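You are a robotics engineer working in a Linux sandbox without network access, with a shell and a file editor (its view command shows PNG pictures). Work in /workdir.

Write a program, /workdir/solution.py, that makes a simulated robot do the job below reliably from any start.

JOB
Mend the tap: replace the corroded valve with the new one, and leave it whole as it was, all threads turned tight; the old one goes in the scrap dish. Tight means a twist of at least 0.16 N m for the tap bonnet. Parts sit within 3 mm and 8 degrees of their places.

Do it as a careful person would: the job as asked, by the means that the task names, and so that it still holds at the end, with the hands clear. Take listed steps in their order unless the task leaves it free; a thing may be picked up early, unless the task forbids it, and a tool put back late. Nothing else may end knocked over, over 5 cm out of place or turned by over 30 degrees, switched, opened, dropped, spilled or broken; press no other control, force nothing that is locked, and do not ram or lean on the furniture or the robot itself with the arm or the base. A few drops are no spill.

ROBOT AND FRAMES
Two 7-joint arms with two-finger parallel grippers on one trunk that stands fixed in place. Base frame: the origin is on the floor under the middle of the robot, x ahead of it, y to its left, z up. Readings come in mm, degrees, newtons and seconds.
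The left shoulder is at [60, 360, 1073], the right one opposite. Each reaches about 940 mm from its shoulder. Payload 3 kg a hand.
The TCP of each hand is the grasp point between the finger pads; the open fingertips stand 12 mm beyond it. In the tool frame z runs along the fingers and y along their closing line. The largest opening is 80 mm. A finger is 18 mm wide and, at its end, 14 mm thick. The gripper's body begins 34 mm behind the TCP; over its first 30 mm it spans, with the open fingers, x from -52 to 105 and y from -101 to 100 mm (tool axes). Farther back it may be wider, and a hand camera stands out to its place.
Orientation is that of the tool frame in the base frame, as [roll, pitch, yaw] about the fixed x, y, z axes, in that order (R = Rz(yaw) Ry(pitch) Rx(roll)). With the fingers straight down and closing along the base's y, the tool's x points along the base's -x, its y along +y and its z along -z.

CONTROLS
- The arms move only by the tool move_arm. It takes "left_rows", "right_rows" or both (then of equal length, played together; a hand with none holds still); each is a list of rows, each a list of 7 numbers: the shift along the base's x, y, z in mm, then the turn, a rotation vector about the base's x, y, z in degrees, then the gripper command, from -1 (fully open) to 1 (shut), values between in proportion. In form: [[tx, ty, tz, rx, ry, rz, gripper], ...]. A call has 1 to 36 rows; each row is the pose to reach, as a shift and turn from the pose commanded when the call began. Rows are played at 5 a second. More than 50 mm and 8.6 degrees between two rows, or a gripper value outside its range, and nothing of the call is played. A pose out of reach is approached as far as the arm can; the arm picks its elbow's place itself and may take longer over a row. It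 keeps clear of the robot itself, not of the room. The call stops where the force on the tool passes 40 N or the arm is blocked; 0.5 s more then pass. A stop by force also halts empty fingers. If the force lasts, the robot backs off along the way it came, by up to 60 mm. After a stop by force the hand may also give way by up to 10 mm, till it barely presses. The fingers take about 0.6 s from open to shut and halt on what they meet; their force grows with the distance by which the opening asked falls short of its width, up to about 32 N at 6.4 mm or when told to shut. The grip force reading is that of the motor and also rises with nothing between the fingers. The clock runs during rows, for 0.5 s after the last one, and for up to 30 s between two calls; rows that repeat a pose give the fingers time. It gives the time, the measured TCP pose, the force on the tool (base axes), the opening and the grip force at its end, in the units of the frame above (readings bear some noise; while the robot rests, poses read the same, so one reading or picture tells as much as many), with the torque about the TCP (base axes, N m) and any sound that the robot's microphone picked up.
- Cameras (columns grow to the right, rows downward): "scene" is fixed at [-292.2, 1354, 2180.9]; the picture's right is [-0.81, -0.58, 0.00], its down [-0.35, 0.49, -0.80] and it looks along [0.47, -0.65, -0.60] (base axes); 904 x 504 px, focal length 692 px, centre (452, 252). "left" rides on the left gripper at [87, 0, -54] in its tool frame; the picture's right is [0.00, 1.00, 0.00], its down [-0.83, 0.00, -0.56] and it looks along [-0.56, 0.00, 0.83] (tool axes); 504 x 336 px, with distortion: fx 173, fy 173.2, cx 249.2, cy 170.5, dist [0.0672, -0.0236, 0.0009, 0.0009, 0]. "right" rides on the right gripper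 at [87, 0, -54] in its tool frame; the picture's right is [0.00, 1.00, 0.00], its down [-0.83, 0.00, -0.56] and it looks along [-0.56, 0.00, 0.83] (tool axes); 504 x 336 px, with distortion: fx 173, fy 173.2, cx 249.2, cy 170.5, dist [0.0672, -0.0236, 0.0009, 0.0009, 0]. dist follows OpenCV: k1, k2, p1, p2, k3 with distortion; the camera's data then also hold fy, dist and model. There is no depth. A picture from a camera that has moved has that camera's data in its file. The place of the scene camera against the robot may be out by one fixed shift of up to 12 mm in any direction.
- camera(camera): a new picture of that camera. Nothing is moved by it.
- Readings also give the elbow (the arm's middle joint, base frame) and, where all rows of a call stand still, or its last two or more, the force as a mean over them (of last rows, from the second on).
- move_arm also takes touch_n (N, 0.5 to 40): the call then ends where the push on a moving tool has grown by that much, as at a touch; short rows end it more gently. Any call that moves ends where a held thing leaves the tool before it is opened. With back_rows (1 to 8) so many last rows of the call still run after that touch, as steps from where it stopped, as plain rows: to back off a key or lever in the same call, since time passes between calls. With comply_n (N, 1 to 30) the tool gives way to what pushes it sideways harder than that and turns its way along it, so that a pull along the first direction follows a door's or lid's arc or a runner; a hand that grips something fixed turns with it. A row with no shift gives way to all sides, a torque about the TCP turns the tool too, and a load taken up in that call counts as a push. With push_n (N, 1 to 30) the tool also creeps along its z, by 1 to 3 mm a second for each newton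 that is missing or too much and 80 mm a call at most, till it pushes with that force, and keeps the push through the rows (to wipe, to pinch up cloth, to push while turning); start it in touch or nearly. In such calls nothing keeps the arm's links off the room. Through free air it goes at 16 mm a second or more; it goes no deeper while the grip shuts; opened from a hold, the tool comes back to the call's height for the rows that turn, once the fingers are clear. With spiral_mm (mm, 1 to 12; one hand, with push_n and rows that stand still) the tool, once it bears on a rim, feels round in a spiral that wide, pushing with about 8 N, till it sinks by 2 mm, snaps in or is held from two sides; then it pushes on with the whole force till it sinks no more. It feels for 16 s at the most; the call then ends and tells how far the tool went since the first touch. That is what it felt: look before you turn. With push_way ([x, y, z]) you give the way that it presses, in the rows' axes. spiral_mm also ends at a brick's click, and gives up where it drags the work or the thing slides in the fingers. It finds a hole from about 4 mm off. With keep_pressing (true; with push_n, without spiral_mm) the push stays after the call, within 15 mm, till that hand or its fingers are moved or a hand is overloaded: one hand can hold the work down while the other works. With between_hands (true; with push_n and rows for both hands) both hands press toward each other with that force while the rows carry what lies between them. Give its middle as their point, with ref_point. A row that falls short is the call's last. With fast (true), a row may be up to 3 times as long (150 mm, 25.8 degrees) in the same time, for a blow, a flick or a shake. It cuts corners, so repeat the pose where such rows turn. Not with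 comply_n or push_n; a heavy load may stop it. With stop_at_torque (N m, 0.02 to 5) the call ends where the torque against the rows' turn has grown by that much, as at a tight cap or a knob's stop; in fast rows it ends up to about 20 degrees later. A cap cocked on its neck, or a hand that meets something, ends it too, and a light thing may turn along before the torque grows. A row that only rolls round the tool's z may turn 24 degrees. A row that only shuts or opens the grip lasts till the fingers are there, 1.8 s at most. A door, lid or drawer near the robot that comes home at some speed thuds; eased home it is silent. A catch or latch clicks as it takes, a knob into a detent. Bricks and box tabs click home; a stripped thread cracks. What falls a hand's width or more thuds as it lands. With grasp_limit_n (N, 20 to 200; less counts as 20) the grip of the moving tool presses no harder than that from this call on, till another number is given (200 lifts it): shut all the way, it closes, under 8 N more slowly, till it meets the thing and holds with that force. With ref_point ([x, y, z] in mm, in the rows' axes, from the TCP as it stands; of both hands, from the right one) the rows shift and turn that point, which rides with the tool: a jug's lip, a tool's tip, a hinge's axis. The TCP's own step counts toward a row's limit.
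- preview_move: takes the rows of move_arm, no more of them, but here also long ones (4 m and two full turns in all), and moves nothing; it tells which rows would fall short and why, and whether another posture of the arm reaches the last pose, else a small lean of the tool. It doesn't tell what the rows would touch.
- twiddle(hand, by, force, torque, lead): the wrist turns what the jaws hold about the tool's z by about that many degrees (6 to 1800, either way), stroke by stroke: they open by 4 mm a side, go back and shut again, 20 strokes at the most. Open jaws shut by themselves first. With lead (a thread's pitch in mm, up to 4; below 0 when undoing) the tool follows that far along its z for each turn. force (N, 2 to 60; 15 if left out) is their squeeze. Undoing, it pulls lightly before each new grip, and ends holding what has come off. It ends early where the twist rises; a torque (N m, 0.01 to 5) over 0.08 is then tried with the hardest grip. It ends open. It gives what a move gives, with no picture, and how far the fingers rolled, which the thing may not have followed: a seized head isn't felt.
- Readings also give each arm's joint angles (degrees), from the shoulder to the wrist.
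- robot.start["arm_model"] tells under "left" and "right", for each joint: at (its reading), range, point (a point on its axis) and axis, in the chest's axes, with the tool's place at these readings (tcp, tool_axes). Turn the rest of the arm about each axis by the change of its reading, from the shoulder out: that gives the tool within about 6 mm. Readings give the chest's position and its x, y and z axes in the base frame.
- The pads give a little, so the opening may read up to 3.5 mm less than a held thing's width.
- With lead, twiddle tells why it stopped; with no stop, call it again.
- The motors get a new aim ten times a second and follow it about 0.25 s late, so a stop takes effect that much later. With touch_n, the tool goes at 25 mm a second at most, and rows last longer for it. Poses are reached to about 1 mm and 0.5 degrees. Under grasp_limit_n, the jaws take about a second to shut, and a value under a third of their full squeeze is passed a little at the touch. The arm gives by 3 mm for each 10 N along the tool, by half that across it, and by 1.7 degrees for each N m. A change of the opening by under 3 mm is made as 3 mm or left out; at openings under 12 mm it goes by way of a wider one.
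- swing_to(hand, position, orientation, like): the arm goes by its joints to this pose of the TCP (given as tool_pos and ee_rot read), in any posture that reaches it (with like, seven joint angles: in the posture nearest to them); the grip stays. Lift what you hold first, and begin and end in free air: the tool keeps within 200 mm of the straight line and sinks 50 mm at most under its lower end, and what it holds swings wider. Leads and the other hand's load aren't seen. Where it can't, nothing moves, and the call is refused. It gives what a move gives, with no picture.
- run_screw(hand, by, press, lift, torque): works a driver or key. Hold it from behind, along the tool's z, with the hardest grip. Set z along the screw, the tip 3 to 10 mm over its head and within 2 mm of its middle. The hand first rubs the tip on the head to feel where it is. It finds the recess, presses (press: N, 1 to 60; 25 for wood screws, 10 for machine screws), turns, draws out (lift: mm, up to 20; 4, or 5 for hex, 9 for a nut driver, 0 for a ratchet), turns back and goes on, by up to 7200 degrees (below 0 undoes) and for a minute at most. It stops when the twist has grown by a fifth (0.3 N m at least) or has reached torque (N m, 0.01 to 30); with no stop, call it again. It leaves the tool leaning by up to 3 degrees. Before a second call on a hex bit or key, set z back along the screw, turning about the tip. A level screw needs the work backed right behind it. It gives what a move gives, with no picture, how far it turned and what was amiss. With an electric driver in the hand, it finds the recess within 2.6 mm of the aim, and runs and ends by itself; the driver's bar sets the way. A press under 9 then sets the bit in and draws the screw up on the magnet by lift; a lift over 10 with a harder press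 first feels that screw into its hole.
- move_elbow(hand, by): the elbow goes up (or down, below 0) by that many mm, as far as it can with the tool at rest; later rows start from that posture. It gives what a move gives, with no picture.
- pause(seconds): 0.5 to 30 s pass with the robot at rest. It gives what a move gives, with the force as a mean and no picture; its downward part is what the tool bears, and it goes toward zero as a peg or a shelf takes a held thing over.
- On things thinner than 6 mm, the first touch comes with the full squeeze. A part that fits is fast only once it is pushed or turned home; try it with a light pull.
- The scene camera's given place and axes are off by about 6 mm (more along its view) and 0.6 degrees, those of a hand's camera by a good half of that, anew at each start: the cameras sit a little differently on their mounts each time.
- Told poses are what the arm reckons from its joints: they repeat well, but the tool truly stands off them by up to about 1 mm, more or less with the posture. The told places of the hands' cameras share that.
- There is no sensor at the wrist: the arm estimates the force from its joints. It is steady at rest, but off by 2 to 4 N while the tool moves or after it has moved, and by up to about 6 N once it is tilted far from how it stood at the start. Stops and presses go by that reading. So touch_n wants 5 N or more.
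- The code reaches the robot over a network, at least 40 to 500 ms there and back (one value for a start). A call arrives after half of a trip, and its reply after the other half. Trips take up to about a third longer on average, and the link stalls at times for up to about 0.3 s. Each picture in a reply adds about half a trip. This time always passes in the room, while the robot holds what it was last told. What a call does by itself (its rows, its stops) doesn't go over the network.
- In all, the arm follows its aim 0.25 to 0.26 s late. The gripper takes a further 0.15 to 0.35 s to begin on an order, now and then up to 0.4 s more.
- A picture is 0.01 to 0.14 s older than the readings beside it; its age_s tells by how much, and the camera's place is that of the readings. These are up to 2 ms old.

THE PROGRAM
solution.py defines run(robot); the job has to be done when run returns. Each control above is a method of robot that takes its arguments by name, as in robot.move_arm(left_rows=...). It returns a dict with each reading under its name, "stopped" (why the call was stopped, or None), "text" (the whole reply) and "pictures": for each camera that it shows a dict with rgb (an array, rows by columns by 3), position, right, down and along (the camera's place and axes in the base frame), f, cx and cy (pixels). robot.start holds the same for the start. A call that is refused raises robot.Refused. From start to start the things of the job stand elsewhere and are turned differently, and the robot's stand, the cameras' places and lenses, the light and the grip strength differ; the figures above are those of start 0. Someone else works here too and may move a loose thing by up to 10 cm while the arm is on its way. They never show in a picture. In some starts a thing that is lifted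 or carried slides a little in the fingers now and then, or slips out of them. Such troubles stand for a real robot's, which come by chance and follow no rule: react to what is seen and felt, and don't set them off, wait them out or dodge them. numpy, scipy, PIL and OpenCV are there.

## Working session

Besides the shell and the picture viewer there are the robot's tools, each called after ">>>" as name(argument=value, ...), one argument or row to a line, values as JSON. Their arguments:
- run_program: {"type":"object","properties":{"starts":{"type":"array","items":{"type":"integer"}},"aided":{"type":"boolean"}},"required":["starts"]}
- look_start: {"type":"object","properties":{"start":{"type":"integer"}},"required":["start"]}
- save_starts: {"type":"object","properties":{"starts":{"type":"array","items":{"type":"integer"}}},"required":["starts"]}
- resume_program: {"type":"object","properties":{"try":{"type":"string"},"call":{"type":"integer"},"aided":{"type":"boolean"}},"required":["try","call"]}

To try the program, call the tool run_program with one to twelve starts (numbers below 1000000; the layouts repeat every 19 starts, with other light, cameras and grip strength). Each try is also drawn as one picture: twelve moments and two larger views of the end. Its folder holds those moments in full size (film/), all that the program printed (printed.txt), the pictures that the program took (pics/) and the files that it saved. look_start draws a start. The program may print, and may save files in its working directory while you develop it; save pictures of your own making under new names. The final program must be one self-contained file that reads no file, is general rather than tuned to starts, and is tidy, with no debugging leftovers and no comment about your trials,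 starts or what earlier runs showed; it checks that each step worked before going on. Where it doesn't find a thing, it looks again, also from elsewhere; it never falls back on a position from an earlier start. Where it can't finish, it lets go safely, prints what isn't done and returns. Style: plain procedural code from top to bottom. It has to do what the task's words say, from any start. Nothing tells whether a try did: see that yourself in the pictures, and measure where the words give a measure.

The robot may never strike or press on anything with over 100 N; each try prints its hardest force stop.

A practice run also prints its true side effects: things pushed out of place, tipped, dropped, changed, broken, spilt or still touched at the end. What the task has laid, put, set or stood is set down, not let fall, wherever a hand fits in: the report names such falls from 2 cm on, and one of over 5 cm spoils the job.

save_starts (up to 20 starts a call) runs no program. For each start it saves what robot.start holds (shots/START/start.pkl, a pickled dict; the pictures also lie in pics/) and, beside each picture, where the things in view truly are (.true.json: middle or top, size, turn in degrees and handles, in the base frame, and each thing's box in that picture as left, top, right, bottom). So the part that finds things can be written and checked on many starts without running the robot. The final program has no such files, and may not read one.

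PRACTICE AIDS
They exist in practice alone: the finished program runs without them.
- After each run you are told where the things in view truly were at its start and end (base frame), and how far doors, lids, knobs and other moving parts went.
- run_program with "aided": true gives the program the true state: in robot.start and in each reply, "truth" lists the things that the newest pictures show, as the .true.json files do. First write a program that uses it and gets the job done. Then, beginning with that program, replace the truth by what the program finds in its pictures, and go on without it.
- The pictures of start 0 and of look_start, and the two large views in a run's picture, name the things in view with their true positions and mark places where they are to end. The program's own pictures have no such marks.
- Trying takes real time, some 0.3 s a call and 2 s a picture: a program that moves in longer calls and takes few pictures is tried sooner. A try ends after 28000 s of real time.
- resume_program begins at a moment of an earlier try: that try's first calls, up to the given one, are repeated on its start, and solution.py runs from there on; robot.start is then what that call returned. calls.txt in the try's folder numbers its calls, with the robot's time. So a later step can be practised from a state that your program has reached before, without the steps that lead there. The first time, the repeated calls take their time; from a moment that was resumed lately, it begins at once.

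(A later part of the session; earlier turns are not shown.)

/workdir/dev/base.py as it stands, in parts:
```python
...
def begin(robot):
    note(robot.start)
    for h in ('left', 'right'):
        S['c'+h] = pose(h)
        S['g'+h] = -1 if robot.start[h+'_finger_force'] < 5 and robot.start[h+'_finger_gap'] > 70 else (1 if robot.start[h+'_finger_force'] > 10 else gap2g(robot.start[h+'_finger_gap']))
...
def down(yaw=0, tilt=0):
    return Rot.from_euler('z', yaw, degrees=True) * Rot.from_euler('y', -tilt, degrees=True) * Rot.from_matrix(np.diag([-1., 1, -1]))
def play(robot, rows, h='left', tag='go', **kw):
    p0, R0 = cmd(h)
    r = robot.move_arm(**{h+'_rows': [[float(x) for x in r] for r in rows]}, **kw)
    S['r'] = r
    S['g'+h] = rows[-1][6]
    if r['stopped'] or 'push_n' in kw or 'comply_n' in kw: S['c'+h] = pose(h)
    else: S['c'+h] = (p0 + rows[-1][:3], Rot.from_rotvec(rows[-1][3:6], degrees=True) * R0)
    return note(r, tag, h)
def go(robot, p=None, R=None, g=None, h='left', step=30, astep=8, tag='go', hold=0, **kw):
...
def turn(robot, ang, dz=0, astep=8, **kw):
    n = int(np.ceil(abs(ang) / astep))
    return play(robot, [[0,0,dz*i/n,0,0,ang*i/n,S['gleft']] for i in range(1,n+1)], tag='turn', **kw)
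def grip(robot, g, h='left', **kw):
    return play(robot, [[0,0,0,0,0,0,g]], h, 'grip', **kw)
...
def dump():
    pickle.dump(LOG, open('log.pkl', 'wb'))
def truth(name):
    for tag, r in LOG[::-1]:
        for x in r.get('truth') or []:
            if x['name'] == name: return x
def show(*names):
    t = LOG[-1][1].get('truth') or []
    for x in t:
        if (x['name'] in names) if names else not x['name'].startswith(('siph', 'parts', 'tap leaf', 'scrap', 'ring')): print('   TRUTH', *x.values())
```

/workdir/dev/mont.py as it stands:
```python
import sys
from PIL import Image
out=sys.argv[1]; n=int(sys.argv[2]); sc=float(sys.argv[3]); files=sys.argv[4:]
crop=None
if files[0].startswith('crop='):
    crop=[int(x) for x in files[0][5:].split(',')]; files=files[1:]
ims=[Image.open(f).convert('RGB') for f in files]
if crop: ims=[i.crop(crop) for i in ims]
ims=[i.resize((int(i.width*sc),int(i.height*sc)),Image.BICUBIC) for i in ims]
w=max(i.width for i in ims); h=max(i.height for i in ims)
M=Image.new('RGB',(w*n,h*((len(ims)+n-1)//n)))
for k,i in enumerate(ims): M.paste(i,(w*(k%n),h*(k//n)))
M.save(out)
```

```bash
cd /workdir; cut -c1-170 runs/010_start7/printed.txt | grep -v '^go\|stopped in row'; python3 dev/mont.py pics/a.png 5 1.6 crop=125,90,375,300 runs/010_start7/pics/*left.png; tail -3 runs/010_start7/calls.txt
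```

```text
        t 148.0 pos [719.2, 140.2, 879.2] err  rot [180.0, 0.0, -179.6] F [-1.0, 0.5, 0.1] T [-0.11, -0.12, -0.12] gap 8.0 34.4 
      ['left hand out of reach, approached as far as the arm can: row 9 (row 9: the arm would meet the other arm; short by 19.0 mm and 0.0 degrees)']
set     t 155.7 pos [652.1, -92.0, 785.5] err [0. 0. 0.] rot [179.8, 0.3, 180.0] F [-1.0, -0.7, 1.8] T [-0.07, -0.1, 0.2] gap 7.9 34.0 stopped in r
grip    t 157.0 pos [652.0, -92.0, 785.5] err [-0.1  0.   0. ] rot [179.8, 0.3, 180.0] F [-0.7, -0.3, 1.2] T [-0.04, -0.11, 0.2] gap 39.9 0.0 
      ['left hand out of reach, approached as far as the arm can: row 4 (row 4: the arm would meet the other arm; short by 8.0 mm and 0.0 degrees)']
   TRUTH corroded valve [653.0, -92.0, 766.0] [17.0, 17.0, 44.0] -90.0 0 [744.0, 788.0]
grip    t 166.4 pos [535.7, 100.4, 772.3] err [ 0.7  1.4 -7.7] rot [-180.0, 0.1, -179.9] F [-0.8, -0.3, 1.7] T [-0.04, 0.03, 0.13] gap 8.2 34.5 
   TRUTH new valve [680.0, 141.0, 843.0] [17.0, 17.0, 44.0] -24.0 0 [821.0, 865.0]
set     t 175.4 pos [680.2, 140.9, 830.2] err [0. 0. 0.] rot [-180.0, 0.1, -179.9] F [-0.7, -0.5, 2.0] T [-0.11, -0.03, 0.07] gap 8.2 34.2 stopped in r
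   TRUTH new valve [680.0, 141.0, 820.0] [17.0, 17.0, 44.0] -24.0 0 [798.0, 842.0]
grip    t 177.0 pos [680.2, 140.9, 830.2] err [0. 0. 0.] rot [179.9, 0.1, -179.9] F [-0.6, -0.1, 2.1] T [-0.07, -0.02, 0.08] gap 40.1 0.0 
   TRUTH new valve [680.0, 141.0, 820.0] [17.0, 17.0, 44.0] -24.0 0 [798.0, 842.0]
grip    t 184.2 pos [581.5, 389.3, 763.1] err [0.5 0.3 0.1] rot [180.0, 0.2, -179.9] F [-0.6, 0.6, 0.8] T [-0.11, -0.06, 0.11] gap 23.0 33.6 
   TRUTH guide bush [679.0, 141.0, 854.0] [24.0, 24.0, 19.0] -90.0 0 [845.0, 864.0]
set     t 194.9 pos [680.8, 139.9, 833.8] err [0. 0. 0.] rot [-180.0, 0.2, -179.9] F [-0.6, -0.2, 1.8] T [0.02, -0.11, 0.1] gap 23.0 34.6 stopped in r
   TRUTH new valve [680.0, 141.0, 820.0] [17.0, 17.0, 44.0] -24.0 0 [798.0, 842.0]
   TRUTH guide bush [680.0, 140.0, 821.0] [24.0, 24.0, 19.0] -90.0 0 [811.0, 830.0]
grip    t 196.5 pos [680.8, 139.9, 833.8] err [0. 0. 0.] rot [-180.0, 0.2, -179.9] F [-0.7, -0.3, 1.6] T [0.01, -0.09, 0.08] gap 50.0 0.0 
   TRUTH guide bush [680.0, 140.0, 820.0] [24.0, 24.0, 19.0] -90.0 0 [811.0, 830.0]
grip    t 202.9 pos [599.1, 240.1, 798.7] err [-0.9  0.1  0.7] rot [180.0, 0.2, -179.9] F [-0.4, 0.5, 1.3] T [-0.06, 0.0, 0.03] gap 11.8 34.5 
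   TRUTH tap bonnet [680.0, 141.0, 879.0] [52.0, 36.0, 64.0] 90.0 0 [847.0, 911.0]
set     t 214.0 pos [680.1, 139.8, 874.9] err [0. 0. 0.] rot [-179.9, 0.1, -90.0] F [-0.8, -0.6, 1.4] T [-0.03, -0.08, 0.22] gap 11.7 34.3 stopped in r
   TRUTH tap bonnet [680.0, 140.0, 848.0] [52.0, 36.0, 64.0] 90.0 0 [816.0, 880.0]
139 209.6 s camera
140 214.0 s move_arm
141 214.2 s camera
```

View /workdir/pics/a.png

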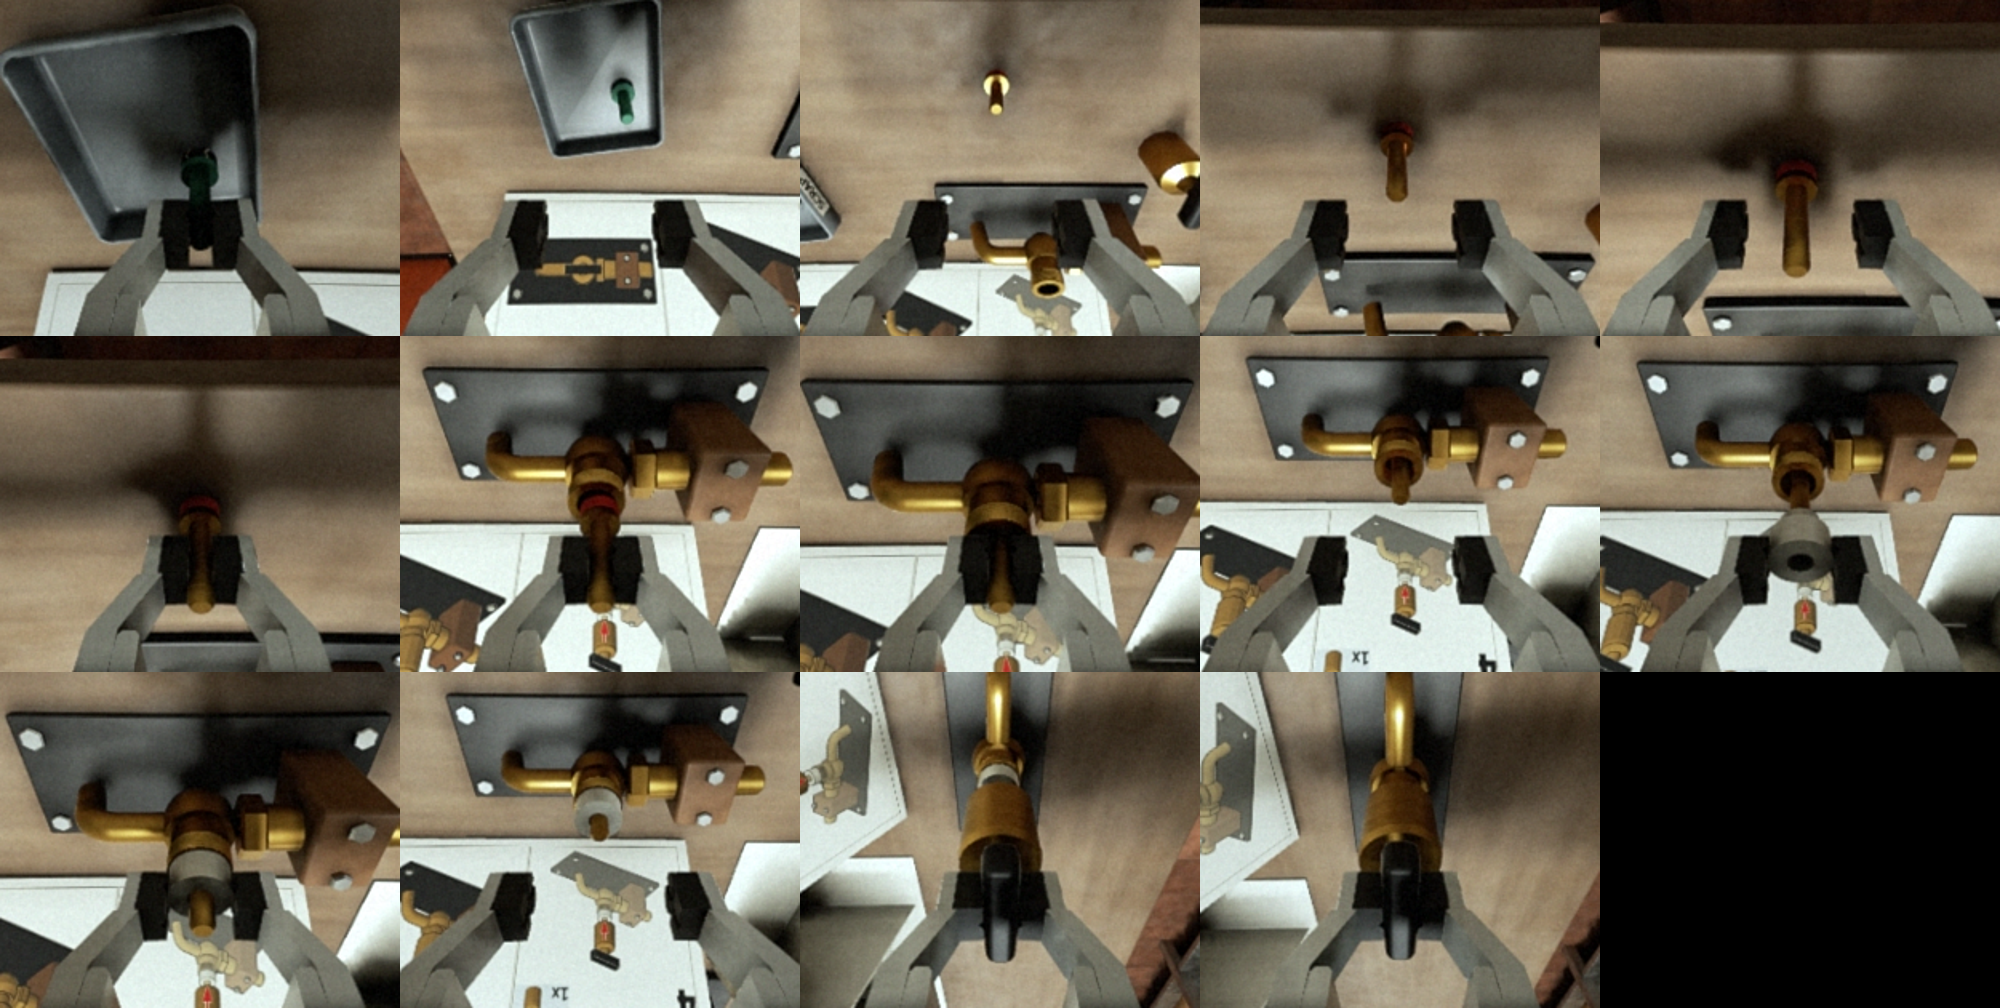

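```bash
cd /workdir; cat > dev/e7.py <<'EOF'
def run(robot):
    begin(robot)
    c = np.array([680., 140.])
    try:
        z = 874.0
        go(robot, [*c, z], down(90))
        for k in range(12):
            r = turn(robot, -180, -0.75, stop_at_torque=0.15); show('tap bonnet')
            if r['stopped']: break
            grip(robot, -1)
            turn(robot, 180, 0, astep=20)
            grip(robot, 1)
        for k in range(20):
            r = play(robot, [[0,0,0,0,0,-2,1]]*3, tag='step'); show('tap bonnet')
    finally:
        dump()
EOF
cat dev/base.py dev/e7.py > solution.py
```

```text
(no output)
```

>>> resume_program(
  try="010_start7",
  call=140,
  aided=true,
)

```text
start 7: the program ran to its end; ended at 269 s after 30 calls; force stops 0; side effects: ct bonnet is still touched; picture: runs/011_start7/film.png
truly, at the start (base frame, mm): new valve middle [535.0, 99.0, 762.0], turned -25.0 degrees; tap bonnet middle [680.0, 140.0, 842.0], turned -90.0 degrees; scrap top [647.0, -111.0, 744.0], turned -171.0 degrees; scrap dish middle [647.0, -111.0, 751.0], turned -171.0 degrees
truly, at the end (base frame, mm): guide bush middle [680.0, 140.0, 820.0], turned -90.0 degrees; tap bonnet middle [680.0, 140.0, 846.0], turned 9.0 degrees; corroded valve middle [653.0, -92.0, 766.0], turned -90.0 degrees; scrap top [647.0, -111.0, 744.0], turned -171.0 degrees; tap leaflet middle [863.0, 10.0, 873.0], turned -91.0 degrees; scrap dish middle [647.0, -111.0, 751.0], turned -171.0 degrees; siphon leaflet middle [871.0, 490.0, 873.0], turned 90.0 degrees
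pos [680.2, 139.9, 872.5] err [ 0.   0.  -0.1] rot [179.9, -0.1, -150.9] F [-1.0, -0.1, 0.9] T [-0.15, -0.04, 0.01] gap 11.8 34.0 
   TRUTH tap bonnet [680.0, 140.0, 846.0] [52.0, 36.0, 64.0] 29.0 0 [814.0, 878.0]
step    t 257.4 pos [680.2, 139.9, 872.5] err [ 0.   0.  -0.1] rot [179.9, -0.1, -153.2] F [-0.9, -0.5, 0.0] T [-0.06, -0.07, 0.08] gap 11.8 34.0 
   TRUTH tap bonnet [680.0, 140.0, 846.0] [52.0, 36.0, 64.0] 27.0 0 [814.0, 878.0]
step    t 258.7 pos [680.2, 139.9, 872.5] err [ 0.   0.  -0.1] rot [179.9, -0.1, -155.0] F [-0.7, 0.1, 0.5] T [-0.06, -0.03, 0.12] gap 11.8 34.2 
   TRUTH tap bonnet [680.0, 140.0, 846.0] [52.0, 36.0, 64.0] 25.0 0 [814.0, 878.0]
step    t 260.0 pos [680.2, 139.8, 872.5] err [ 0.  -0.1 -0.1] rot [179.9, -0.1, -156.8] F [-0.2, 0.6, 0.8] T [-0.08, 0.05, 0.03] gap 11.8 34.1 
   TRUTH tap bonnet [680.0, 140.0, 846.0] [52.0, 36.0, 64.0] 23.0 0 [814.0, 878.0]
step    t 261.3 pos [680.2, 139.8, 872.5] err [ 0.  -0.1 -0.1] rot [179.9, -0.1, -159.0] F [-0.7, 1.3, -0.1] T [-0.17, 0.01, 0.04] gap 11.8 34.1 
   TRUTH tap bonnet [680.0, 140.0, 846.0] [52.0, 36.0, 64.0] 21.0 0 [814.0, 878.0]
step    t 262.6 pos [680.2, 139.9, 872.5] err [ 0.   0.  -0.1] rot [179.9, -0.1, -160.8] F [-0.6, 1.2, 0.6] T [-0.23, 0.02, 0.07] gap 11.8 34.7 
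   TRUTH tap bonnet [680.0, 140.0, 846.0] [52.0, 36.0, 64.0] 19.0 0 [814.0, 878.0]
step    t 263.9 pos [680.2, 139.9, 872.5] err [ 0.   0.  -0.1] rot [179.9, -0.1, -163.0] F [-0.5, 0.0, 0.9] T [-0.09, 0.0, 0.01] gap 11.8 34.0 
   TRUTH tap bonnet [680.0, 140.0, 846.0] [52.0, 36.0, 64.0] 17.0 0 [814.0, 878.0]
step    t 265.2 pos [680.2, 139.8, 872.4] err [ 0.  -0.1 -0.2] rot [179.9, -0.1, -165.3] F [-0.9, 0.0, -0.2] T [-0.08, 0.09, -0.05] gap 11.8 33.8 
   TRUTH tap bonnet [680.0, 140.0, 846.0] [52.0, 36.0, 64.0] 15.0 0 [814.0, 878.0]
step    t 266.5 pos [680.2, 139.8, 872.4] err [ 0.  -0.1 -0.2] rot [179.9, -0.1, -167.1] F [-0.3, 0.8, 0.5] T [-0.14, 0.06, -0.06] gap 11.8 33.7 
   TRUTH tap bonnet [680.0, 140.0, 846.0] [52.0, 36.0, 64.0] 13.0 0 [814.0, 878.0]
step    t 267.8 pos [680.2, 139.8, 872.4] err [ 0.  -0.1 -0.2] rot [179.9, -0.1, -168.8] F [-1.0, 0.4, 0.8] T [-0.06, -0.03, 0.02] gap 11.8 33.3 
   TRUTH tap bonnet [680.0, 140.0, 846.0] [52.0, 36.0, 64.0] 11.0 0 [814.0, 878.0]
step    t 269.1 pos [680.2, 139.8, 872.4] err [ 0.  -0.1 -0.2] rot [179.9, -0.1, -171.2] F [-2.3, 1.0, 0.9] T [-0.13, -0.2, 0.04] gap 11.8 33.9 
   TRUTH tap bonnet [680.0, 140.0, 846.0] [52.0, 36.0, 64.0] 9.0 0 [814.0, 878.0]
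```

```bash
cd /workdir; cut -c1-230 runs/011_start7/printed.txt | grep -v 'gap 7\|gap 80' | sed 's/\[52.0, 36.0, 64.0\]//; s/err \[[^]]*\]//'
```

```text
        t 214.0 pos [680.3, 140.0, 874.8] err  rot [-179.9, 0.1, -90.0] F [-0.8, -0.6, 1.4] T [-0.03, -0.08, 0.22] gap 11.7 34.4 stopped in r
      ["stopped in row 18 (left hand): the force on the tool changed by as much as was asked; the commanded pose now lies on the row's line, as far along as the tool got"]
go      t 214.9 pos [680.2, 140.0, 874.8]  rot [-179.9, 0.1, -90.0] F [3.4, -2.3, 0.5] T [-0.03, -0.06, 0.23] gap 11.7 33.9 
turn    t 220.2 pos [680.3, 140.2, 874.2]  rot [179.9, 0.1, 90.2] F [3.7, -1.2, 3.0] T [-0.05, 0.06, 0.0] gap 11.7 34.4 
   TRUTH tap bonnet [680.0, 140.0, 847.0]  -90.0 0 [815.0, 879.0]
grip    t 226.5 pos [680.3, 139.9, 873.7]  rot [179.9, -0.4, -90.0] F [1.4, -0.8, -0.2] T [-0.1, -0.05, 0.0] gap 11.8 33.4 
turn    t 234.6 pos [680.0, 140.1, 873.1]  rot [-180.0, -0.1, 90.2] F [4.1, -2.7, 0.7] T [-0.07, -0.06, 0.01] gap 11.7 33.8 
   TRUTH tap bonnet [680.0, 140.0, 846.0]  90.0 0 [814.0, 879.0]
grip    t 240.7 pos [680.2, 139.9, 872.7]  rot [179.8, -0.1, -89.9] F [1.8, 0.0, 0.7] T [-0.19, -0.22, -0.03] gap 11.8 34.0 
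turn    t 243.2 pos [680.2, 139.9, 872.6]  rot [179.9, -0.1, -131.1] F [0.5, -0.9, 0.9] T [0.06, 0.06, 0.02] gap 11.8 34.0 stopped in r
      ['stopped in row 6 (left hand): the torque grew by the amount asked; the commanded pose is now the measured one']
   TRUTH tap bonnet [680.0, 140.0, 846.0]  49.0 0 [814.0, 878.0]
step    t 244.5 pos [680.2, 139.9, 872.6]  rot [179.9, -0.1, -132.9] F [-0.3, 0.4, 0.3] T [-0.06, 0.04, -0.06] gap 11.8 34.1 
   TRUTH tap bonnet [680.0, 140.0, 846.0]  47.0 0 [814.0, 878.0]
step    t 245.8 pos [680.2, 139.9, 872.5]  rot [179.9, -0.1, -135.1] F [-1.4, 0.0, 1.2] T [-0.07, -0.14, -0.05] gap 11.8 33.7 
   TRUTH tap bonnet [680.0, 140.0, 846.0]  45.0 0 [814.0, 878.0]
step    t 247.1 pos [680.2, 139.9, 872.5]  rot [179.9, -0.1, -137.0] F [-0.2, -0.7, 0.9] T [-0.03, 0.03, 0.02] gap 11.8 34.0 
   TRUTH tap bonnet [680.0, 140.0, 846.0]  43.0 0 [814.0, 878.0]
step    t 248.4 pos [680.2, 139.9, 872.5]  rot [179.9, -0.1, -139.0] F [-0.8, 0.2, 0.5] T [-0.11, -0.03, -0.1] gap 11.8 34.3 
   TRUTH tap bonnet [680.0, 140.0, 846.0]  41.0 0 [814.0, 878.0]
step    t 249.7 pos [680.2, 139.9, 872.5]  rot [179.9, -0.1, -141.0] F [-1.1, 0.4, 0.3] T [-0.11, -0.04, -0.09] gap 11.8 34.1 
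   TRUTH tap bonnet [680.0, 140.0, 846.0]  39.0 0 [814.0, 878.0]
step    t 251.0 pos [680.2, 139.9, 872.5]  rot [179.9, -0.1, -143.0] F [-0.5, -0.1, 0.3] T [-0.06, -0.01, -0.03] gap 11.8 34.2 
   TRUTH tap bonnet [680.0, 140.0, 846.0]  37.0 0 [814.0, 878.0]
step    t 252.2 pos [680.2, 139.9, 872.5]  rot [179.9, -0.1, -145.0] F [-0.9, 1.7, 0.5] T [-0.24, -0.11, -0.04] gap 11.8 34.4 
   TRUTH tap bonnet [680.0, 140.0, 846.0]  35.0 0 [814.0, 878.0]
step    t 253.5 pos [680.2, 139.9, 872.5]  rot [179.9, -0.1, -147.1] F [-0.1, 0.6, -0.3] T [-0.14, 0.01, 0.05] gap 11.8 33.8 
   TRUTH tap bonnet [680.0, 140.0, 846.0]  33.0 0 [814.0, 878.0]
step    t 254.8 pos [680.2, 139.9, 872.5]  rot [179.9, -0.1, -149.1] F [-1.6, 0.0, -0.6] T [-0.15, -0.07, -0.02] gap 11.8 34.3 
   TRUTH tap bonnet [680.0, 140.0, 846.0]  31.0 0 [814.0, 878.0]
step    t 256.1 pos [680.2, 139.9, 872.5]  rot [179.9, -0.1, -150.9] F [-1.0, -0.1, 0.9] T [-0.15, -0.04, 0.01] gap 11.8 34.0 
   TRUTH tap bonnet [680.0, 140.0, 846.0]  29.0 0 [814.0, 878.0]
step    t 257.4 pos [680.2, 139.9, 872.5]  rot [179.9, -0.1, -153.2] F [-0.9, -0.5, 0.0] T [-0.06, -0.07, 0.08] gap 11.8 34.0 
   TRUTH tap bonnet [680.0, 140.0, 846.0]  27.0 0 [814.0, 878.0]
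step    t 258.7 pos [680.2, 139.9, 872.5]  rot [179.9, -0.1, -155.0] F [-0.7, 0.1, 0.5] T [-0.06, -0.03, 0.12] gap 11.8 34.2 
   TRUTH tap bonnet [680.0, 140.0, 846.0]  25.0 0 [814.0, 878.0]
step    t 260.0 pos [680.2, 139.8, 872.5]  rot [179.9, -0.1, -156.8] F [-0.2, 0.6, 0.8] T [-0.08, 0.05, 0.03] gap 11.8 34.1 
   TRUTH tap bonnet [680.0, 140.0, 846.0]  23.0 0 [814.0, 878.0]
step    t 261.3 pos [680.2, 139.8, 872.5]  rot [179.9, -0.1, -159.0] F [-0.7, 1.3, -0.1] T [-0.17, 0.01, 0.04] gap 11.8 34.1 
   TRUTH tap bonnet [680.0, 140.0, 846.0]  21.0 0 [814.0, 878.0]
step    t 262.6 pos [680.2, 139.9, 872.5]  rot [179.9, -0.1, -160.8] F [-0.6, 1.2, 0.6] T [-0.23, 0.02, 0.07] gap 11.8 34.7 
   TRUTH tap bonnet [680.0, 140.0, 846.0]  19.0 0 [814.0, 878.0]
step    t 263.9 pos [680.2, 139.9, 872.5]  rot [179.9, -0.1, -163.0] F [-0.5, 0.0, 0.9] T [-0.09, 0.0, 0.01] gap 11.8 34.0 
   TRUTH tap bonnet [680.0, 140.0, 846.0]  17.0 0 [814.0, 878.0]
step    t 265.2 pos [680.2, 139.8, 872.4]  rot [179.9, -0.1, -165.3] F [-0.9, 0.0, -0.2] T [-0.08, 0.09, -0.05] gap 11.8 33.8 
   TRUTH tap bonnet [680.0, 140.0, 846.0]  15.0 0 [814.0, 878.0]
step    t 266.5 pos [680.2, 139.8, 872.4]  rot [179.9, -0.1, -167.1] F [-0.3, 0.8, 0.5] T [-0.14, 0.06, -0.06] gap 11.8 33.7 
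   TRUTH tap bonnet [680.0, 140.0, 846.0]  13.0 0 [814.0, 878.0]
step    t 267.8 pos [680.2, 139.8, 872.4]  rot [179.9, -0.1, -168.8] F [-1.0, 0.4, 0.8] T [-0.06, -0.03, 0.02] gap 11.8 33.3 
   TRUTH tap bonnet [680.0, 140.0, 846.0]  11.0 0 [814.0, 878.0]
step    t 269.1 pos [680.2, 139.8, 872.4]  rot [179.9, -0.1, -171.2] F [-2.3, 1.0, 0.9] T [-0.13, -0.2, 0.04] gap 11.8 33.9 
   TRUTH tap bonnet [680.0, 140.0, 846.0]  9.0 0 [814.0, 878.0]
```

```bash
cd /workdir; grep -n '' runs/011_start7/calls.txt | sed -n '146,152p'; cat > dev/e7.py <<'EOF'
def run(robot):
    begin(robot)
    c = np.array([680., 140.])
    try:
        for k in range(12):
            r = turn(robot, -180, -0.75, stop_at_torque=0.3); show('tap bonnet')
            if r['stopped']: break
            if truth('tap bonnet')['centre'][2] <= 843 and abs(truth('tap bonnet')['yaw']-90) < 5:
                grip(robot, -1)
                turn(robot, 180, 0, astep=20)
                grip(robot, 1)
                turn(robot, -130, -0.5, stop_at_torque=0.3); show('tap bonnet')
                break
            grip(robot, -1)
            turn(robot, 180, 0, astep=20)
            grip(robot, 1)
        for k in range(22):
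            r = play(robot, [[0,0,0,0,0,-5,1]]*2, tag='step'); show('tap bonnet')
    finally:
        dump()
EOF
cat dev/base.py dev/e7.py > solution.py
```

```text
146:146 234.6 s move_arm
147:147 236.5 s move_arm
148:148 239.0 s move_arm
149:149 240.7 s move_arm
150:150 243.2 s move_arm
151:151 244.5 s move_arm
152:152 245.8 s move_arm
```

>>> resume_program(
  try="011_start7",
  call=149,
  aided=true,
)

```text
start 7: the program ran to its end; ended at 325 s after 39 calls; force stops 0; side effects: ct bonnet is still touched; picture: runs/012_start7/film.png
truly, at the start (base frame, mm): new valve middle [535.0, 99.0, 762.0], turned -25.0 degrees; tap bonnet middle [680.0, 140.0, 842.0], turned -90.0 degrees; scrap top [647.0, -111.0, 744.0], turned -171.0 degrees; scrap dish middle [647.0, -111.0, 751.0], turned -171.0 degrees
truly, at the end (base frame, mm): guide bush middle [680.0, 140.0, 820.0], turned -90.0 degrees; tap bonnet middle [680.0, 140.0, 842.0], turned -150.0 degrees; corroded valve middle [653.0, -92.0, 766.0], turned -90.0 degrees; scrap top [647.0, -111.0, 744.0], turned -171.0 degrees; tap leaflet middle [863.0, 10.0, 873.0], turned -91.0 degrees; scrap dish middle [647.0, -111.0, 751.0], turned -171.0 degrees; siphon leaflet middle [871.0, 490.0, 873.0], turned 90.0 degrees
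1 pos [680.2, 139.7, 869.1] err [-0.1 -0.4  0. ] rot [180.0, -0.1, 80.0] F [2.2, -0.9, -0.1] T [-0.16, -0.1, 0.14] gap 11.8 34.4 
   TRUTH tap bonnet [680.0, 140.0, 843.0] [52.0, 36.0, 64.0] -100.0 0 [811.0, 875.0]
step    t 315.2 pos [680.2, 139.7, 869.1] err [-0.1 -0.4  0. ] rot [-180.0, -0.1, 74.9] F [3.5, -2.5, 0.7] T [-0.1, 0.07, 0.08] gap 11.8 34.3 
   TRUTH tap bonnet [680.0, 140.0, 843.0] [52.0, 36.0, 64.0] -105.0 0 [811.0, 875.0]
step    t 316.3 pos [680.1, 139.7, 869.1] err [-0.2 -0.4  0. ] rot [179.9, -0.1, 70.3] F [2.8, -1.8, 0.3] T [-0.17, 0.0, 0.06] gap 11.8 33.6 
   TRUTH tap bonnet [680.0, 140.0, 843.0] [52.0, 36.0, 64.0] -110.0 0 [811.0, 875.0]
step    t 317.4 pos [680.1, 139.7, 869.1] err [-0.2 -0.4  0. ] rot [179.9, -0.1, 65.1] F [2.3, -1.2, 0.7] T [0.0, 0.01, 0.07] gap 11.8 33.9 
   TRUTH tap bonnet [680.0, 140.0, 843.0] [52.0, 36.0, 64.0] -115.0 0 [811.0, 875.0]
step    t 318.4 pos [680.1, 139.7, 869.1] err [-0.2 -0.4  0. ] rot [179.9, -0.1, 59.9] F [3.2, -2.7, -0.1] T [-0.04, 0.04, 0.06] gap 11.8 34.1 
   TRUTH tap bonnet [680.0, 140.0, 843.0] [52.0, 36.0, 64.0] -120.0 0 [811.0, 875.0]
step    t 319.5 pos [680.1, 139.7, 869.0] err [-0.2 -0.4 -0.1] rot [179.9, -0.1, 54.9] F [1.8, -2.3, 0.7] T [-0.03, -0.19, 0.03] gap 11.8 34.5 
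   TRUTH tap bonnet [680.0, 140.0, 843.0] [52.0, 36.0, 64.0] -125.0 0 [811.0, 875.0]
step    t 320.6 pos [679.9, 139.8, 869.1] err [-0.4 -0.3  0. ] rot [179.9, -0.1, 50.0] F [2.3, -1.8, 0.2] T [-0.07, -0.11, -0.03] gap 11.8 34.1 
   TRUTH tap bonnet [680.0, 140.0, 843.0] [52.0, 36.0, 64.0] -130.0 0 [811.0, 875.0]
step    t 321.7 pos [679.9, 139.8, 869.1] err [-0.4 -0.3  0. ] rot [179.9, -0.1, 45.1] F [2.3, -1.7, -0.1] T [-0.1, -0.09, -0.02] gap 11.8 34.2 
   TRUTH tap bonnet [680.0, 140.0, 843.0] [52.0, 36.0, 64.0] -135.0 0 [811.0, 875.0]
step    t 322.8 pos [679.9, 139.8, 869.1] err [-0.4 -0.3  0. ] rot [179.9, -0.1, 40.1] F [3.1, -1.2, -0.3] T [-0.14, 0.07, -0.04] gap 11.8 34.0 
   TRUTH tap bonnet [680.0, 140.0, 843.0] [52.0, 36.0, 64.0] -140.0 0 [811.0, 875.0]
step    t 323.9 pos [679.9, 139.8, 869.1] err [-0.4 -0.3  0. ] rot [179.9, -0.1, 35.0] F [2.4, -3.5, 0.4] T [0.04, -0.05, 0.0] gap 11.8 34.2 
   TRUTH tap bonnet [680.0, 140.0, 843.0] [52.0, 36.0, 64.0] -145.0 0 [811.0, 875.0]
step    t 325.0 pos [679.9, 139.9, 869.0] err [-0.4 -0.2 -0.1] rot [179.9, -0.1, 30.1] F [1.9, -1.4, 0.3] T [-0.06, -0.08, 0.04] gap 11.8 34.1 
   TRUTH tap bonnet [680.0, 140.0, 842.0] [52.0, 36.0, 64.0] -150.0 0 [810.0, 875.0]
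```

```bash
cd /workdir; cut -c1-230 runs/012_start7/printed.txt | grep -v 'gap 7\|gap 80' | sed 's/\[52.0, 36.0, 64.0\]//; s/err \[[^]]*\]//' | tr '\n' '#' | sed 's/# *TRUTH tap bonnet//g' | tr '#' '\n'
```

```text
        t 240.7 pos [680.3, 140.1, 872.6] err  rot [179.8, -0.1, -89.9] F [1.8, 0.0, 0.7] T [-0.19, -0.22, -0.03] gap 11.8 34.3 
turn    t 247.2 pos [680.1, 140.0, 872.0]  rot [179.9, 0.0, 90.0] F [4.7, -2.2, 2.1] T [-0.12, 0.05, 0.1] gap 11.8 33.8  [680.0, 140.0, 846.0]  -90.0 0 [814.0, 878.0]
grip    t 253.3 pos [680.0, 140.1, 871.9]  rot [-179.9, -0.2, -90.0] F [1.6, -0.2, 0.1] T [-0.13, -0.06, -0.07] gap 11.9 34.0 
turn    t 261.9 pos [680.1, 139.6, 871.3]  rot [180.0, -0.1, 90.0] F [3.3, -2.1, 0.4] T [-0.07, 0.09, 0.02] gap 11.8 34.3  [680.0, 140.0, 845.0]  90.0 0 [813.0, 877.0]
grip    t 267.7 pos [679.9, 140.5, 871.1]  rot [-179.9, -0.2, -89.9] F [1.9, -0.8, 0.8] T [-0.02, -0.09, -0.11] gap 11.8 34.2 
turn    t 276.6 pos [680.3, 139.4, 870.5]  rot [-180.0, -0.1, 89.9] F [1.3, -0.9, 2.7] T [-0.11, -0.04, 0.07] gap 11.8 34.0  [680.0, 140.0, 844.0]  -90.0 0 [812.0, 876.0]
grip    t 282.3 pos [680.0, 140.3, 870.4]  rot [179.9, -0.3, -89.8] F [0.6, 0.1, 0.2] T [-0.16, -0.16, -0.01] gap 11.9 34.1 
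turn    t 288.8 pos [680.1, 139.7, 869.5]  rot [-180.0, -0.2, 90.3] F [2.4, -0.7, -0.5] T [-0.05, -0.09, -0.02] gap 11.9 34.0  [680.0, 140.0, 843.0]  90.0 0 [811.0, 876.0]
grip    t 294.9 pos [680.2, 140.4, 869.8]  rot [-180.0, -0.1, -89.9] F [3.2, 1.0, -0.3] T [-0.24, 0.02, -0.1] gap 11.8 34.0 
turn    t 301.0 pos [680.6, 139.8, 869.3]  rot [180.0, -0.1, 140.0] F [3.3, -1.8, 1.5] T [-0.09, 0.04, -0.1] gap 11.8 34.4  [680.0, 140.0, 843.0]  -40.0 0 [811.0, 875.0]
step    t 302.1 pos [680.5, 139.8, 869.3]  rot [-180.0, -0.1, 134.9] F [4.2, -1.3, 0.1] T [-0.09, 0.1, -0.02] gap 11.8 33.6  [680.0, 140.0, 843.0]  -45.0 0 [811.0, 875.0]
step    t 303.1 pos [680.5, 139.7, 869.3]  rot [-180.0, -0.1, 129.9] F [3.8, -1.1, 0.2] T [-0.2, 0.01, -0.03] gap 11.8 33.8  [680.0, 140.0, 843.0]  -50.0 0 [811.0, 875.0]
step    t 304.2 pos [680.5, 139.7, 869.3]  rot [-180.0, -0.1, 124.8] F [4.3, -1.8, 1.5] T [-0.12, -0.01, 0.08] gap 11.8 34.5  [680.0, 140.0, 843.0]  -55.0 0 [811.0, 875.0]
step    t 305.3 pos [680.4, 139.7, 869.2]  rot [180.0, -0.1, 119.9] F [4.1, -1.2, 1.8] T [0.01, 0.09, 0.11] gap 11.8 34.5  [680.0, 140.0, 843.0]  -60.0 0 [811.0, 875.0]
step    t 306.4 pos [680.4, 139.7, 869.2]  rot [-180.0, -0.1, 114.8] F [3.8, -1.8, 1.4] T [-0.15, -0.01, 0.16] gap 11.8 34.1  [680.0, 140.0, 843.0]  -65.0 0 [811.0, 875.0]
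step    t 307.5 pos [680.4, 139.7, 869.2]  rot [180.0, -0.1, 110.2] F [5.2, -1.4, 0.9] T [-0.17, 0.0, 0.08] gap 11.8 33.6  [680.0, 140.0, 843.0]  -70.0 0 [811.0, 875.0]
step    t 308.6 pos [680.4, 139.7, 869.2]  rot [-180.0, -0.1, 105.3] F [5.0, -0.9, 1.6] T [-0.12, 0.14, 0.14] gap 11.8 33.6  [680.0, 140.0, 843.0]  -75.0 0 [811.0, 875.0]
step    t 309.7 pos [680.3, 139.7, 869.2]  rot [180.0, -0.1, 100.1] F [3.6, -1.5, 1.6] T [-0.12, 0.09, 0.0] gap 11.8 34.4  [680.0, 140.0, 843.0]  -80.0 0 [811.0, 875.0]
step    t 310.8 pos [680.3, 139.7, 869.2]  rot [180.0, -0.1, 95.1] F [5.7, -1.9, 0.2] T [-0.07, 0.08, 0.11] gap 11.8 34.1  [680.0, 140.0, 843.0]  -85.0 0 [811.0, 875.0]
step    t 311.9 pos [680.3, 139.7, 869.1]  rot [-180.0, -0.1, 89.9] F [2.0, -2.5, 0.3] T [0.08, 0.0, 0.07] gap 11.8 33.9  [680.0, 140.0, 843.0]  -90.0 0 [811.0, 875.0]
step    t 313.0 pos [680.2, 139.7, 869.1]  rot [180.0, -0.1, 85.1] F [2.1, -2.2, 0.5] T [0.0, -0.06, 0.11] gap 11.8 33.9  [680.0, 140.0, 843.0]  -95.0 0 [811.0, 875.0]
step    t 314.1 pos [680.2, 139.7, 869.1]  rot [180.0, -0.1, 80.0] F [2.2, -0.9, -0.1] T [-0.16, -0.1, 0.14] gap 11.8 34.4  [680.0, 140.0, 843.0]  -100.0 0 [811.0, 875.0]
step    t 315.2 pos [680.2, 139.7, 869.1]  rot [-180.0, -0.1, 74.9] F [3.5, -2.5, 0.7] T [-0.1, 0.07, 0.08] gap 11.8 34.3  [680.0, 140.0, 843.0]  -105.0 0 [811.0, 875.0]
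step    t 316.3 pos [680.1, 139.7, 869.1]  rot [179.9, -0.1, 70.3] F [2.8, -1.8, 0.3] T [-0.17, 0.0, 0.06] gap 11.8 33.6  [680.0, 140.0, 843.0]  -110.0 0 [811.0, 875.0]
step    t 317.4 pos [680.1, 139.7, 869.1]  rot [179.9, -0.1, 65.1] F [2.3, -1.2, 0.7] T [0.0, 0.01, 0.07] gap 11.8 33.9  [680.0, 140.0, 843.0]  -115.0 0 [811.0, 875.0]
step    t 318.4 pos [680.1, 139.7, 869.1]  rot [179.9, -0.1, 59.9] F [3.2, -2.7, -0.1] T [-0.04, 0.04, 0.06] gap 11.8 34.1  [680.0, 140.0, 843.0]  -120.0 0 [811.0, 875.0]
step    t 319.5 pos [680.1, 139.7, 869.0]  rot [179.9, -0.1, 54.9] F [1.8, -2.3, 0.7] T [-0.03, -0.19, 0.03] gap 11.8 34.5  [680.0, 140.0, 843.0]  -125.0 0 [811.0, 875.0]
step    t 320.6 pos [679.9, 139.8, 869.1]  rot [179.9, -0.1, 50.0] F [2.3, -1.8, 0.2] T [-0.07, -0.11, -0.03] gap 11.8 34.1  [680.0, 140.0, 843.0]  -130.0 0 [811.0, 875.0]
step    t 321.7 pos [679.9, 139.8, 869.1]  rot [179.9, -0.1, 45.1] F [2.3, -1.7, -0.1] T [-0.1, -0.09, -0.02] gap 11.8 34.2  [680.0, 140.0, 843.0]  -135.0 0 [811.0, 875.0]
step    t 322.8 pos [679.9, 139.8, 869.1]  rot [179.9, -0.1, 40.1] F [3.1, -1.2, -0.3] T [-0.14, 0.07, -0.04] gap 11.8 34.0  [680.0, 140.0, 843.0]  -140.0 0 [811.0, 875.0]
step    t 323.9 pos [679.9, 139.8, 869.1]  rot [179.9, -0.1, 35.0] F [2.4, -3.5, 0.4] T [0.04, -0.05, 0.0] gap 11.8 34.2  [680.0, 140.0, 843.0]  -145.0 0 [811.0, 875.0]
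step    t 325.0 pos [679.9, 139.9, 869.0]  rot [179.9, -0.1, 30.1] F [1.9, -1.4, 0.3] T [-0.06, -0.08, 0.04] gap 11.8 34.1  [680.0, 140.0, 842.0]  -150.0 0 [810.0, 875.0]
```

```bash
cd /workdir; tail -1 runs/012_start7/calls.txt; cat > dev/e7.py <<'EOF'
def run(robot):
    begin(robot)
    try:
        grip(robot, -1)
        turn(robot, 180, 0, astep=20)
        grip(robot, 1)
        for k in range(42):
            r = play(robot, [[0,0,0,0,0,-4,1]]*2, tag='step'); show('tap bonnet')
    finally:
        dump()
EOF
cat dev/base.py dev/e7.py > solution.py
```

```text
188 325.0 s move_arm
```

>>> resume_program(
  try="012_start7",
  call=188,
  aided=true,
)

```text
start 7: the program ran to its end; ended at 377 s after 45 calls; force stops 0; side effects: ct bonnet is still touched; picture: runs/013_start7/film.png
truly, at the start (base frame, mm): new valve middle [535.0, 99.0, 762.0], turned -25.0 degrees; tap bonnet middle [680.0, 140.0, 842.0], turned -90.0 degrees; scrap top [647.0, -111.0, 744.0], turned -171.0 degrees; scrap dish middle [647.0, -111.0, 751.0], turned -171.0 degrees
truly, at the end (base frame, mm): tap bonnet middle [680.0, 140.0, 842.0], turned 90.0 degrees; corroded valve middle [653.0, -92.0, 766.0], turned -90.0 degrees; scrap top [647.0, -111.0, 744.0], turned -171.0 degrees; tap leaflet middle [863.0, 10.0, 873.0], turned -91.0 degrees; scrap dish middle [647.0, -111.0, 751.0], turned -171.0 degrees; siphon leaflet middle [871.0, 490.0, 873.0], turned 90.0 degrees
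[52.0, 36.0, 64.0] 90.0 0 [810.0, 874.0]
step    t 366.2 pos [680.2, 141.4, 868.8] err [0.2 1.5 0. ] rot [179.9, -0.2, 83.3] F [2.6, 0.9, -0.7] T [-0.19, -0.03, 0.74] gap 13.5 33.6 
   TRUTH tap bonnet [680.0, 140.0, 842.0] [52.0, 36.0, 64.0] 90.0 0 [810.0, 874.0]
step    t 367.3 pos [680.2, 141.0, 868.8] err [0.2 1.1 0. ] rot [179.9, -0.2, 79.6] F [3.5, 0.8, -0.3] T [-0.08, -0.04, 0.74] gap 14.8 34.2 
   TRUTH tap bonnet [680.0, 140.0, 842.0] [52.0, 36.0, 64.0] 90.0 0 [810.0, 874.0]
step    t 368.4 pos [680.2, 141.5, 868.8] err [0.2 1.6 0. ] rot [179.9, -0.2, 75.7] F [2.9, 0.6, -1.3] T [-0.05, -0.04, 0.86] gap 16.2 34.1 
   TRUTH tap bonnet [680.0, 140.0, 842.0] [52.0, 36.0, 64.0] 90.0 0 [810.0, 874.0]
step    t 369.4 pos [680.2, 141.0, 868.8] err [0.2 1.1 0. ] rot [179.9, -0.2, 71.6] F [1.9, 0.2, -0.7] T [-0.02, -0.11, 0.94] gap 17.8 34.1 
   TRUTH tap bonnet [680.0, 140.0, 842.0] [52.0, 36.0, 64.0] 90.0 0 [810.0, 874.0]
step    t 370.6 pos [680.2, 141.1, 868.8] err [0.2 1.2 0. ] rot [179.9, -0.2, 68.2] F [3.6, 2.3, -0.3] T [-0.15, 0.01, 1.04] gap 19.2 34.4 
   TRUTH tap bonnet [680.0, 140.0, 842.0] [52.0, 36.0, 64.0] 90.0 0 [810.0, 874.0]
step    t 371.6 pos [680.2, 141.2, 868.8] err [0.2 1.3 0. ] rot [179.8, -0.1, 64.4] F [1.6, 2.0, -0.8] T [-0.15, -0.15, 1.11] gap 21.0 33.7 
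   TRUTH tap bonnet [680.0, 140.0, 842.0] [52.0, 36.0, 64.0] 90.0 0 [810.0, 874.0]
step    t 372.7 pos [680.2, 141.4, 868.8] err [0.2 1.5 0. ] rot [179.9, -0.1, 60.4] F [1.0, 3.0, -0.3] T [-0.14, -0.03, 1.3] gap 23.0 34.1 
   TRUTH tap bonnet [680.0, 140.0, 842.0] [52.0, 36.0, 64.0] 90.0 0 [810.0, 874.0]
step    t 373.8 pos [680.2, 140.5, 868.6] err [ 0.2  0.6 -0.2] rot [179.9, -0.1, 56.6] F [2.8, 0.1, 0.6] T [-0.12, -0.09, 1.58] gap 25.1 34.2 
   TRUTH tap bonnet [680.0, 140.0, 842.0] [52.0, 36.0, 64.0] 90.0 0 [810.0, 874.0]
step    t 374.9 pos [680.2, 140.8, 868.6] err [ 0.2  0.9 -0.2] rot [179.9, 0.0, 53.3] F [4.2, 1.5, -0.1] T [-0.18, 0.0, 1.64] gap 27.2 33.8 
   TRUTH tap bonnet [680.0, 140.0, 842.0] [52.0, 36.0, 64.0] 90.0 0 [810.0, 874.0]
step    t 376.0 pos [680.2, 141.2, 868.8] err [0.2 1.3 0. ] rot [179.9, 0.0, 49.9] F [2.8, 1.5, 0.9] T [-0.11, -0.06, 1.9] gap 29.5 34.1 
   TRUTH tap bonnet [680.0, 140.0, 842.0] [52.0, 36.0, 64.0] 90.0 0 [810.0, 874.0]
step    t 377.1 pos [680.2, 140.8, 868.8] err [0.2 0.9 0. ] rot [179.9, 0.0, 46.3] F [2.0, 0.9, 0.3] T [-0.07, -0.02, 2.42] gap 32.2 33.6 
   TRUTH tap bonnet [680.0, 140.0, 842.0] [52.0, 36.0, 64.0] 90.0 0 [810.0, 874.0]
```

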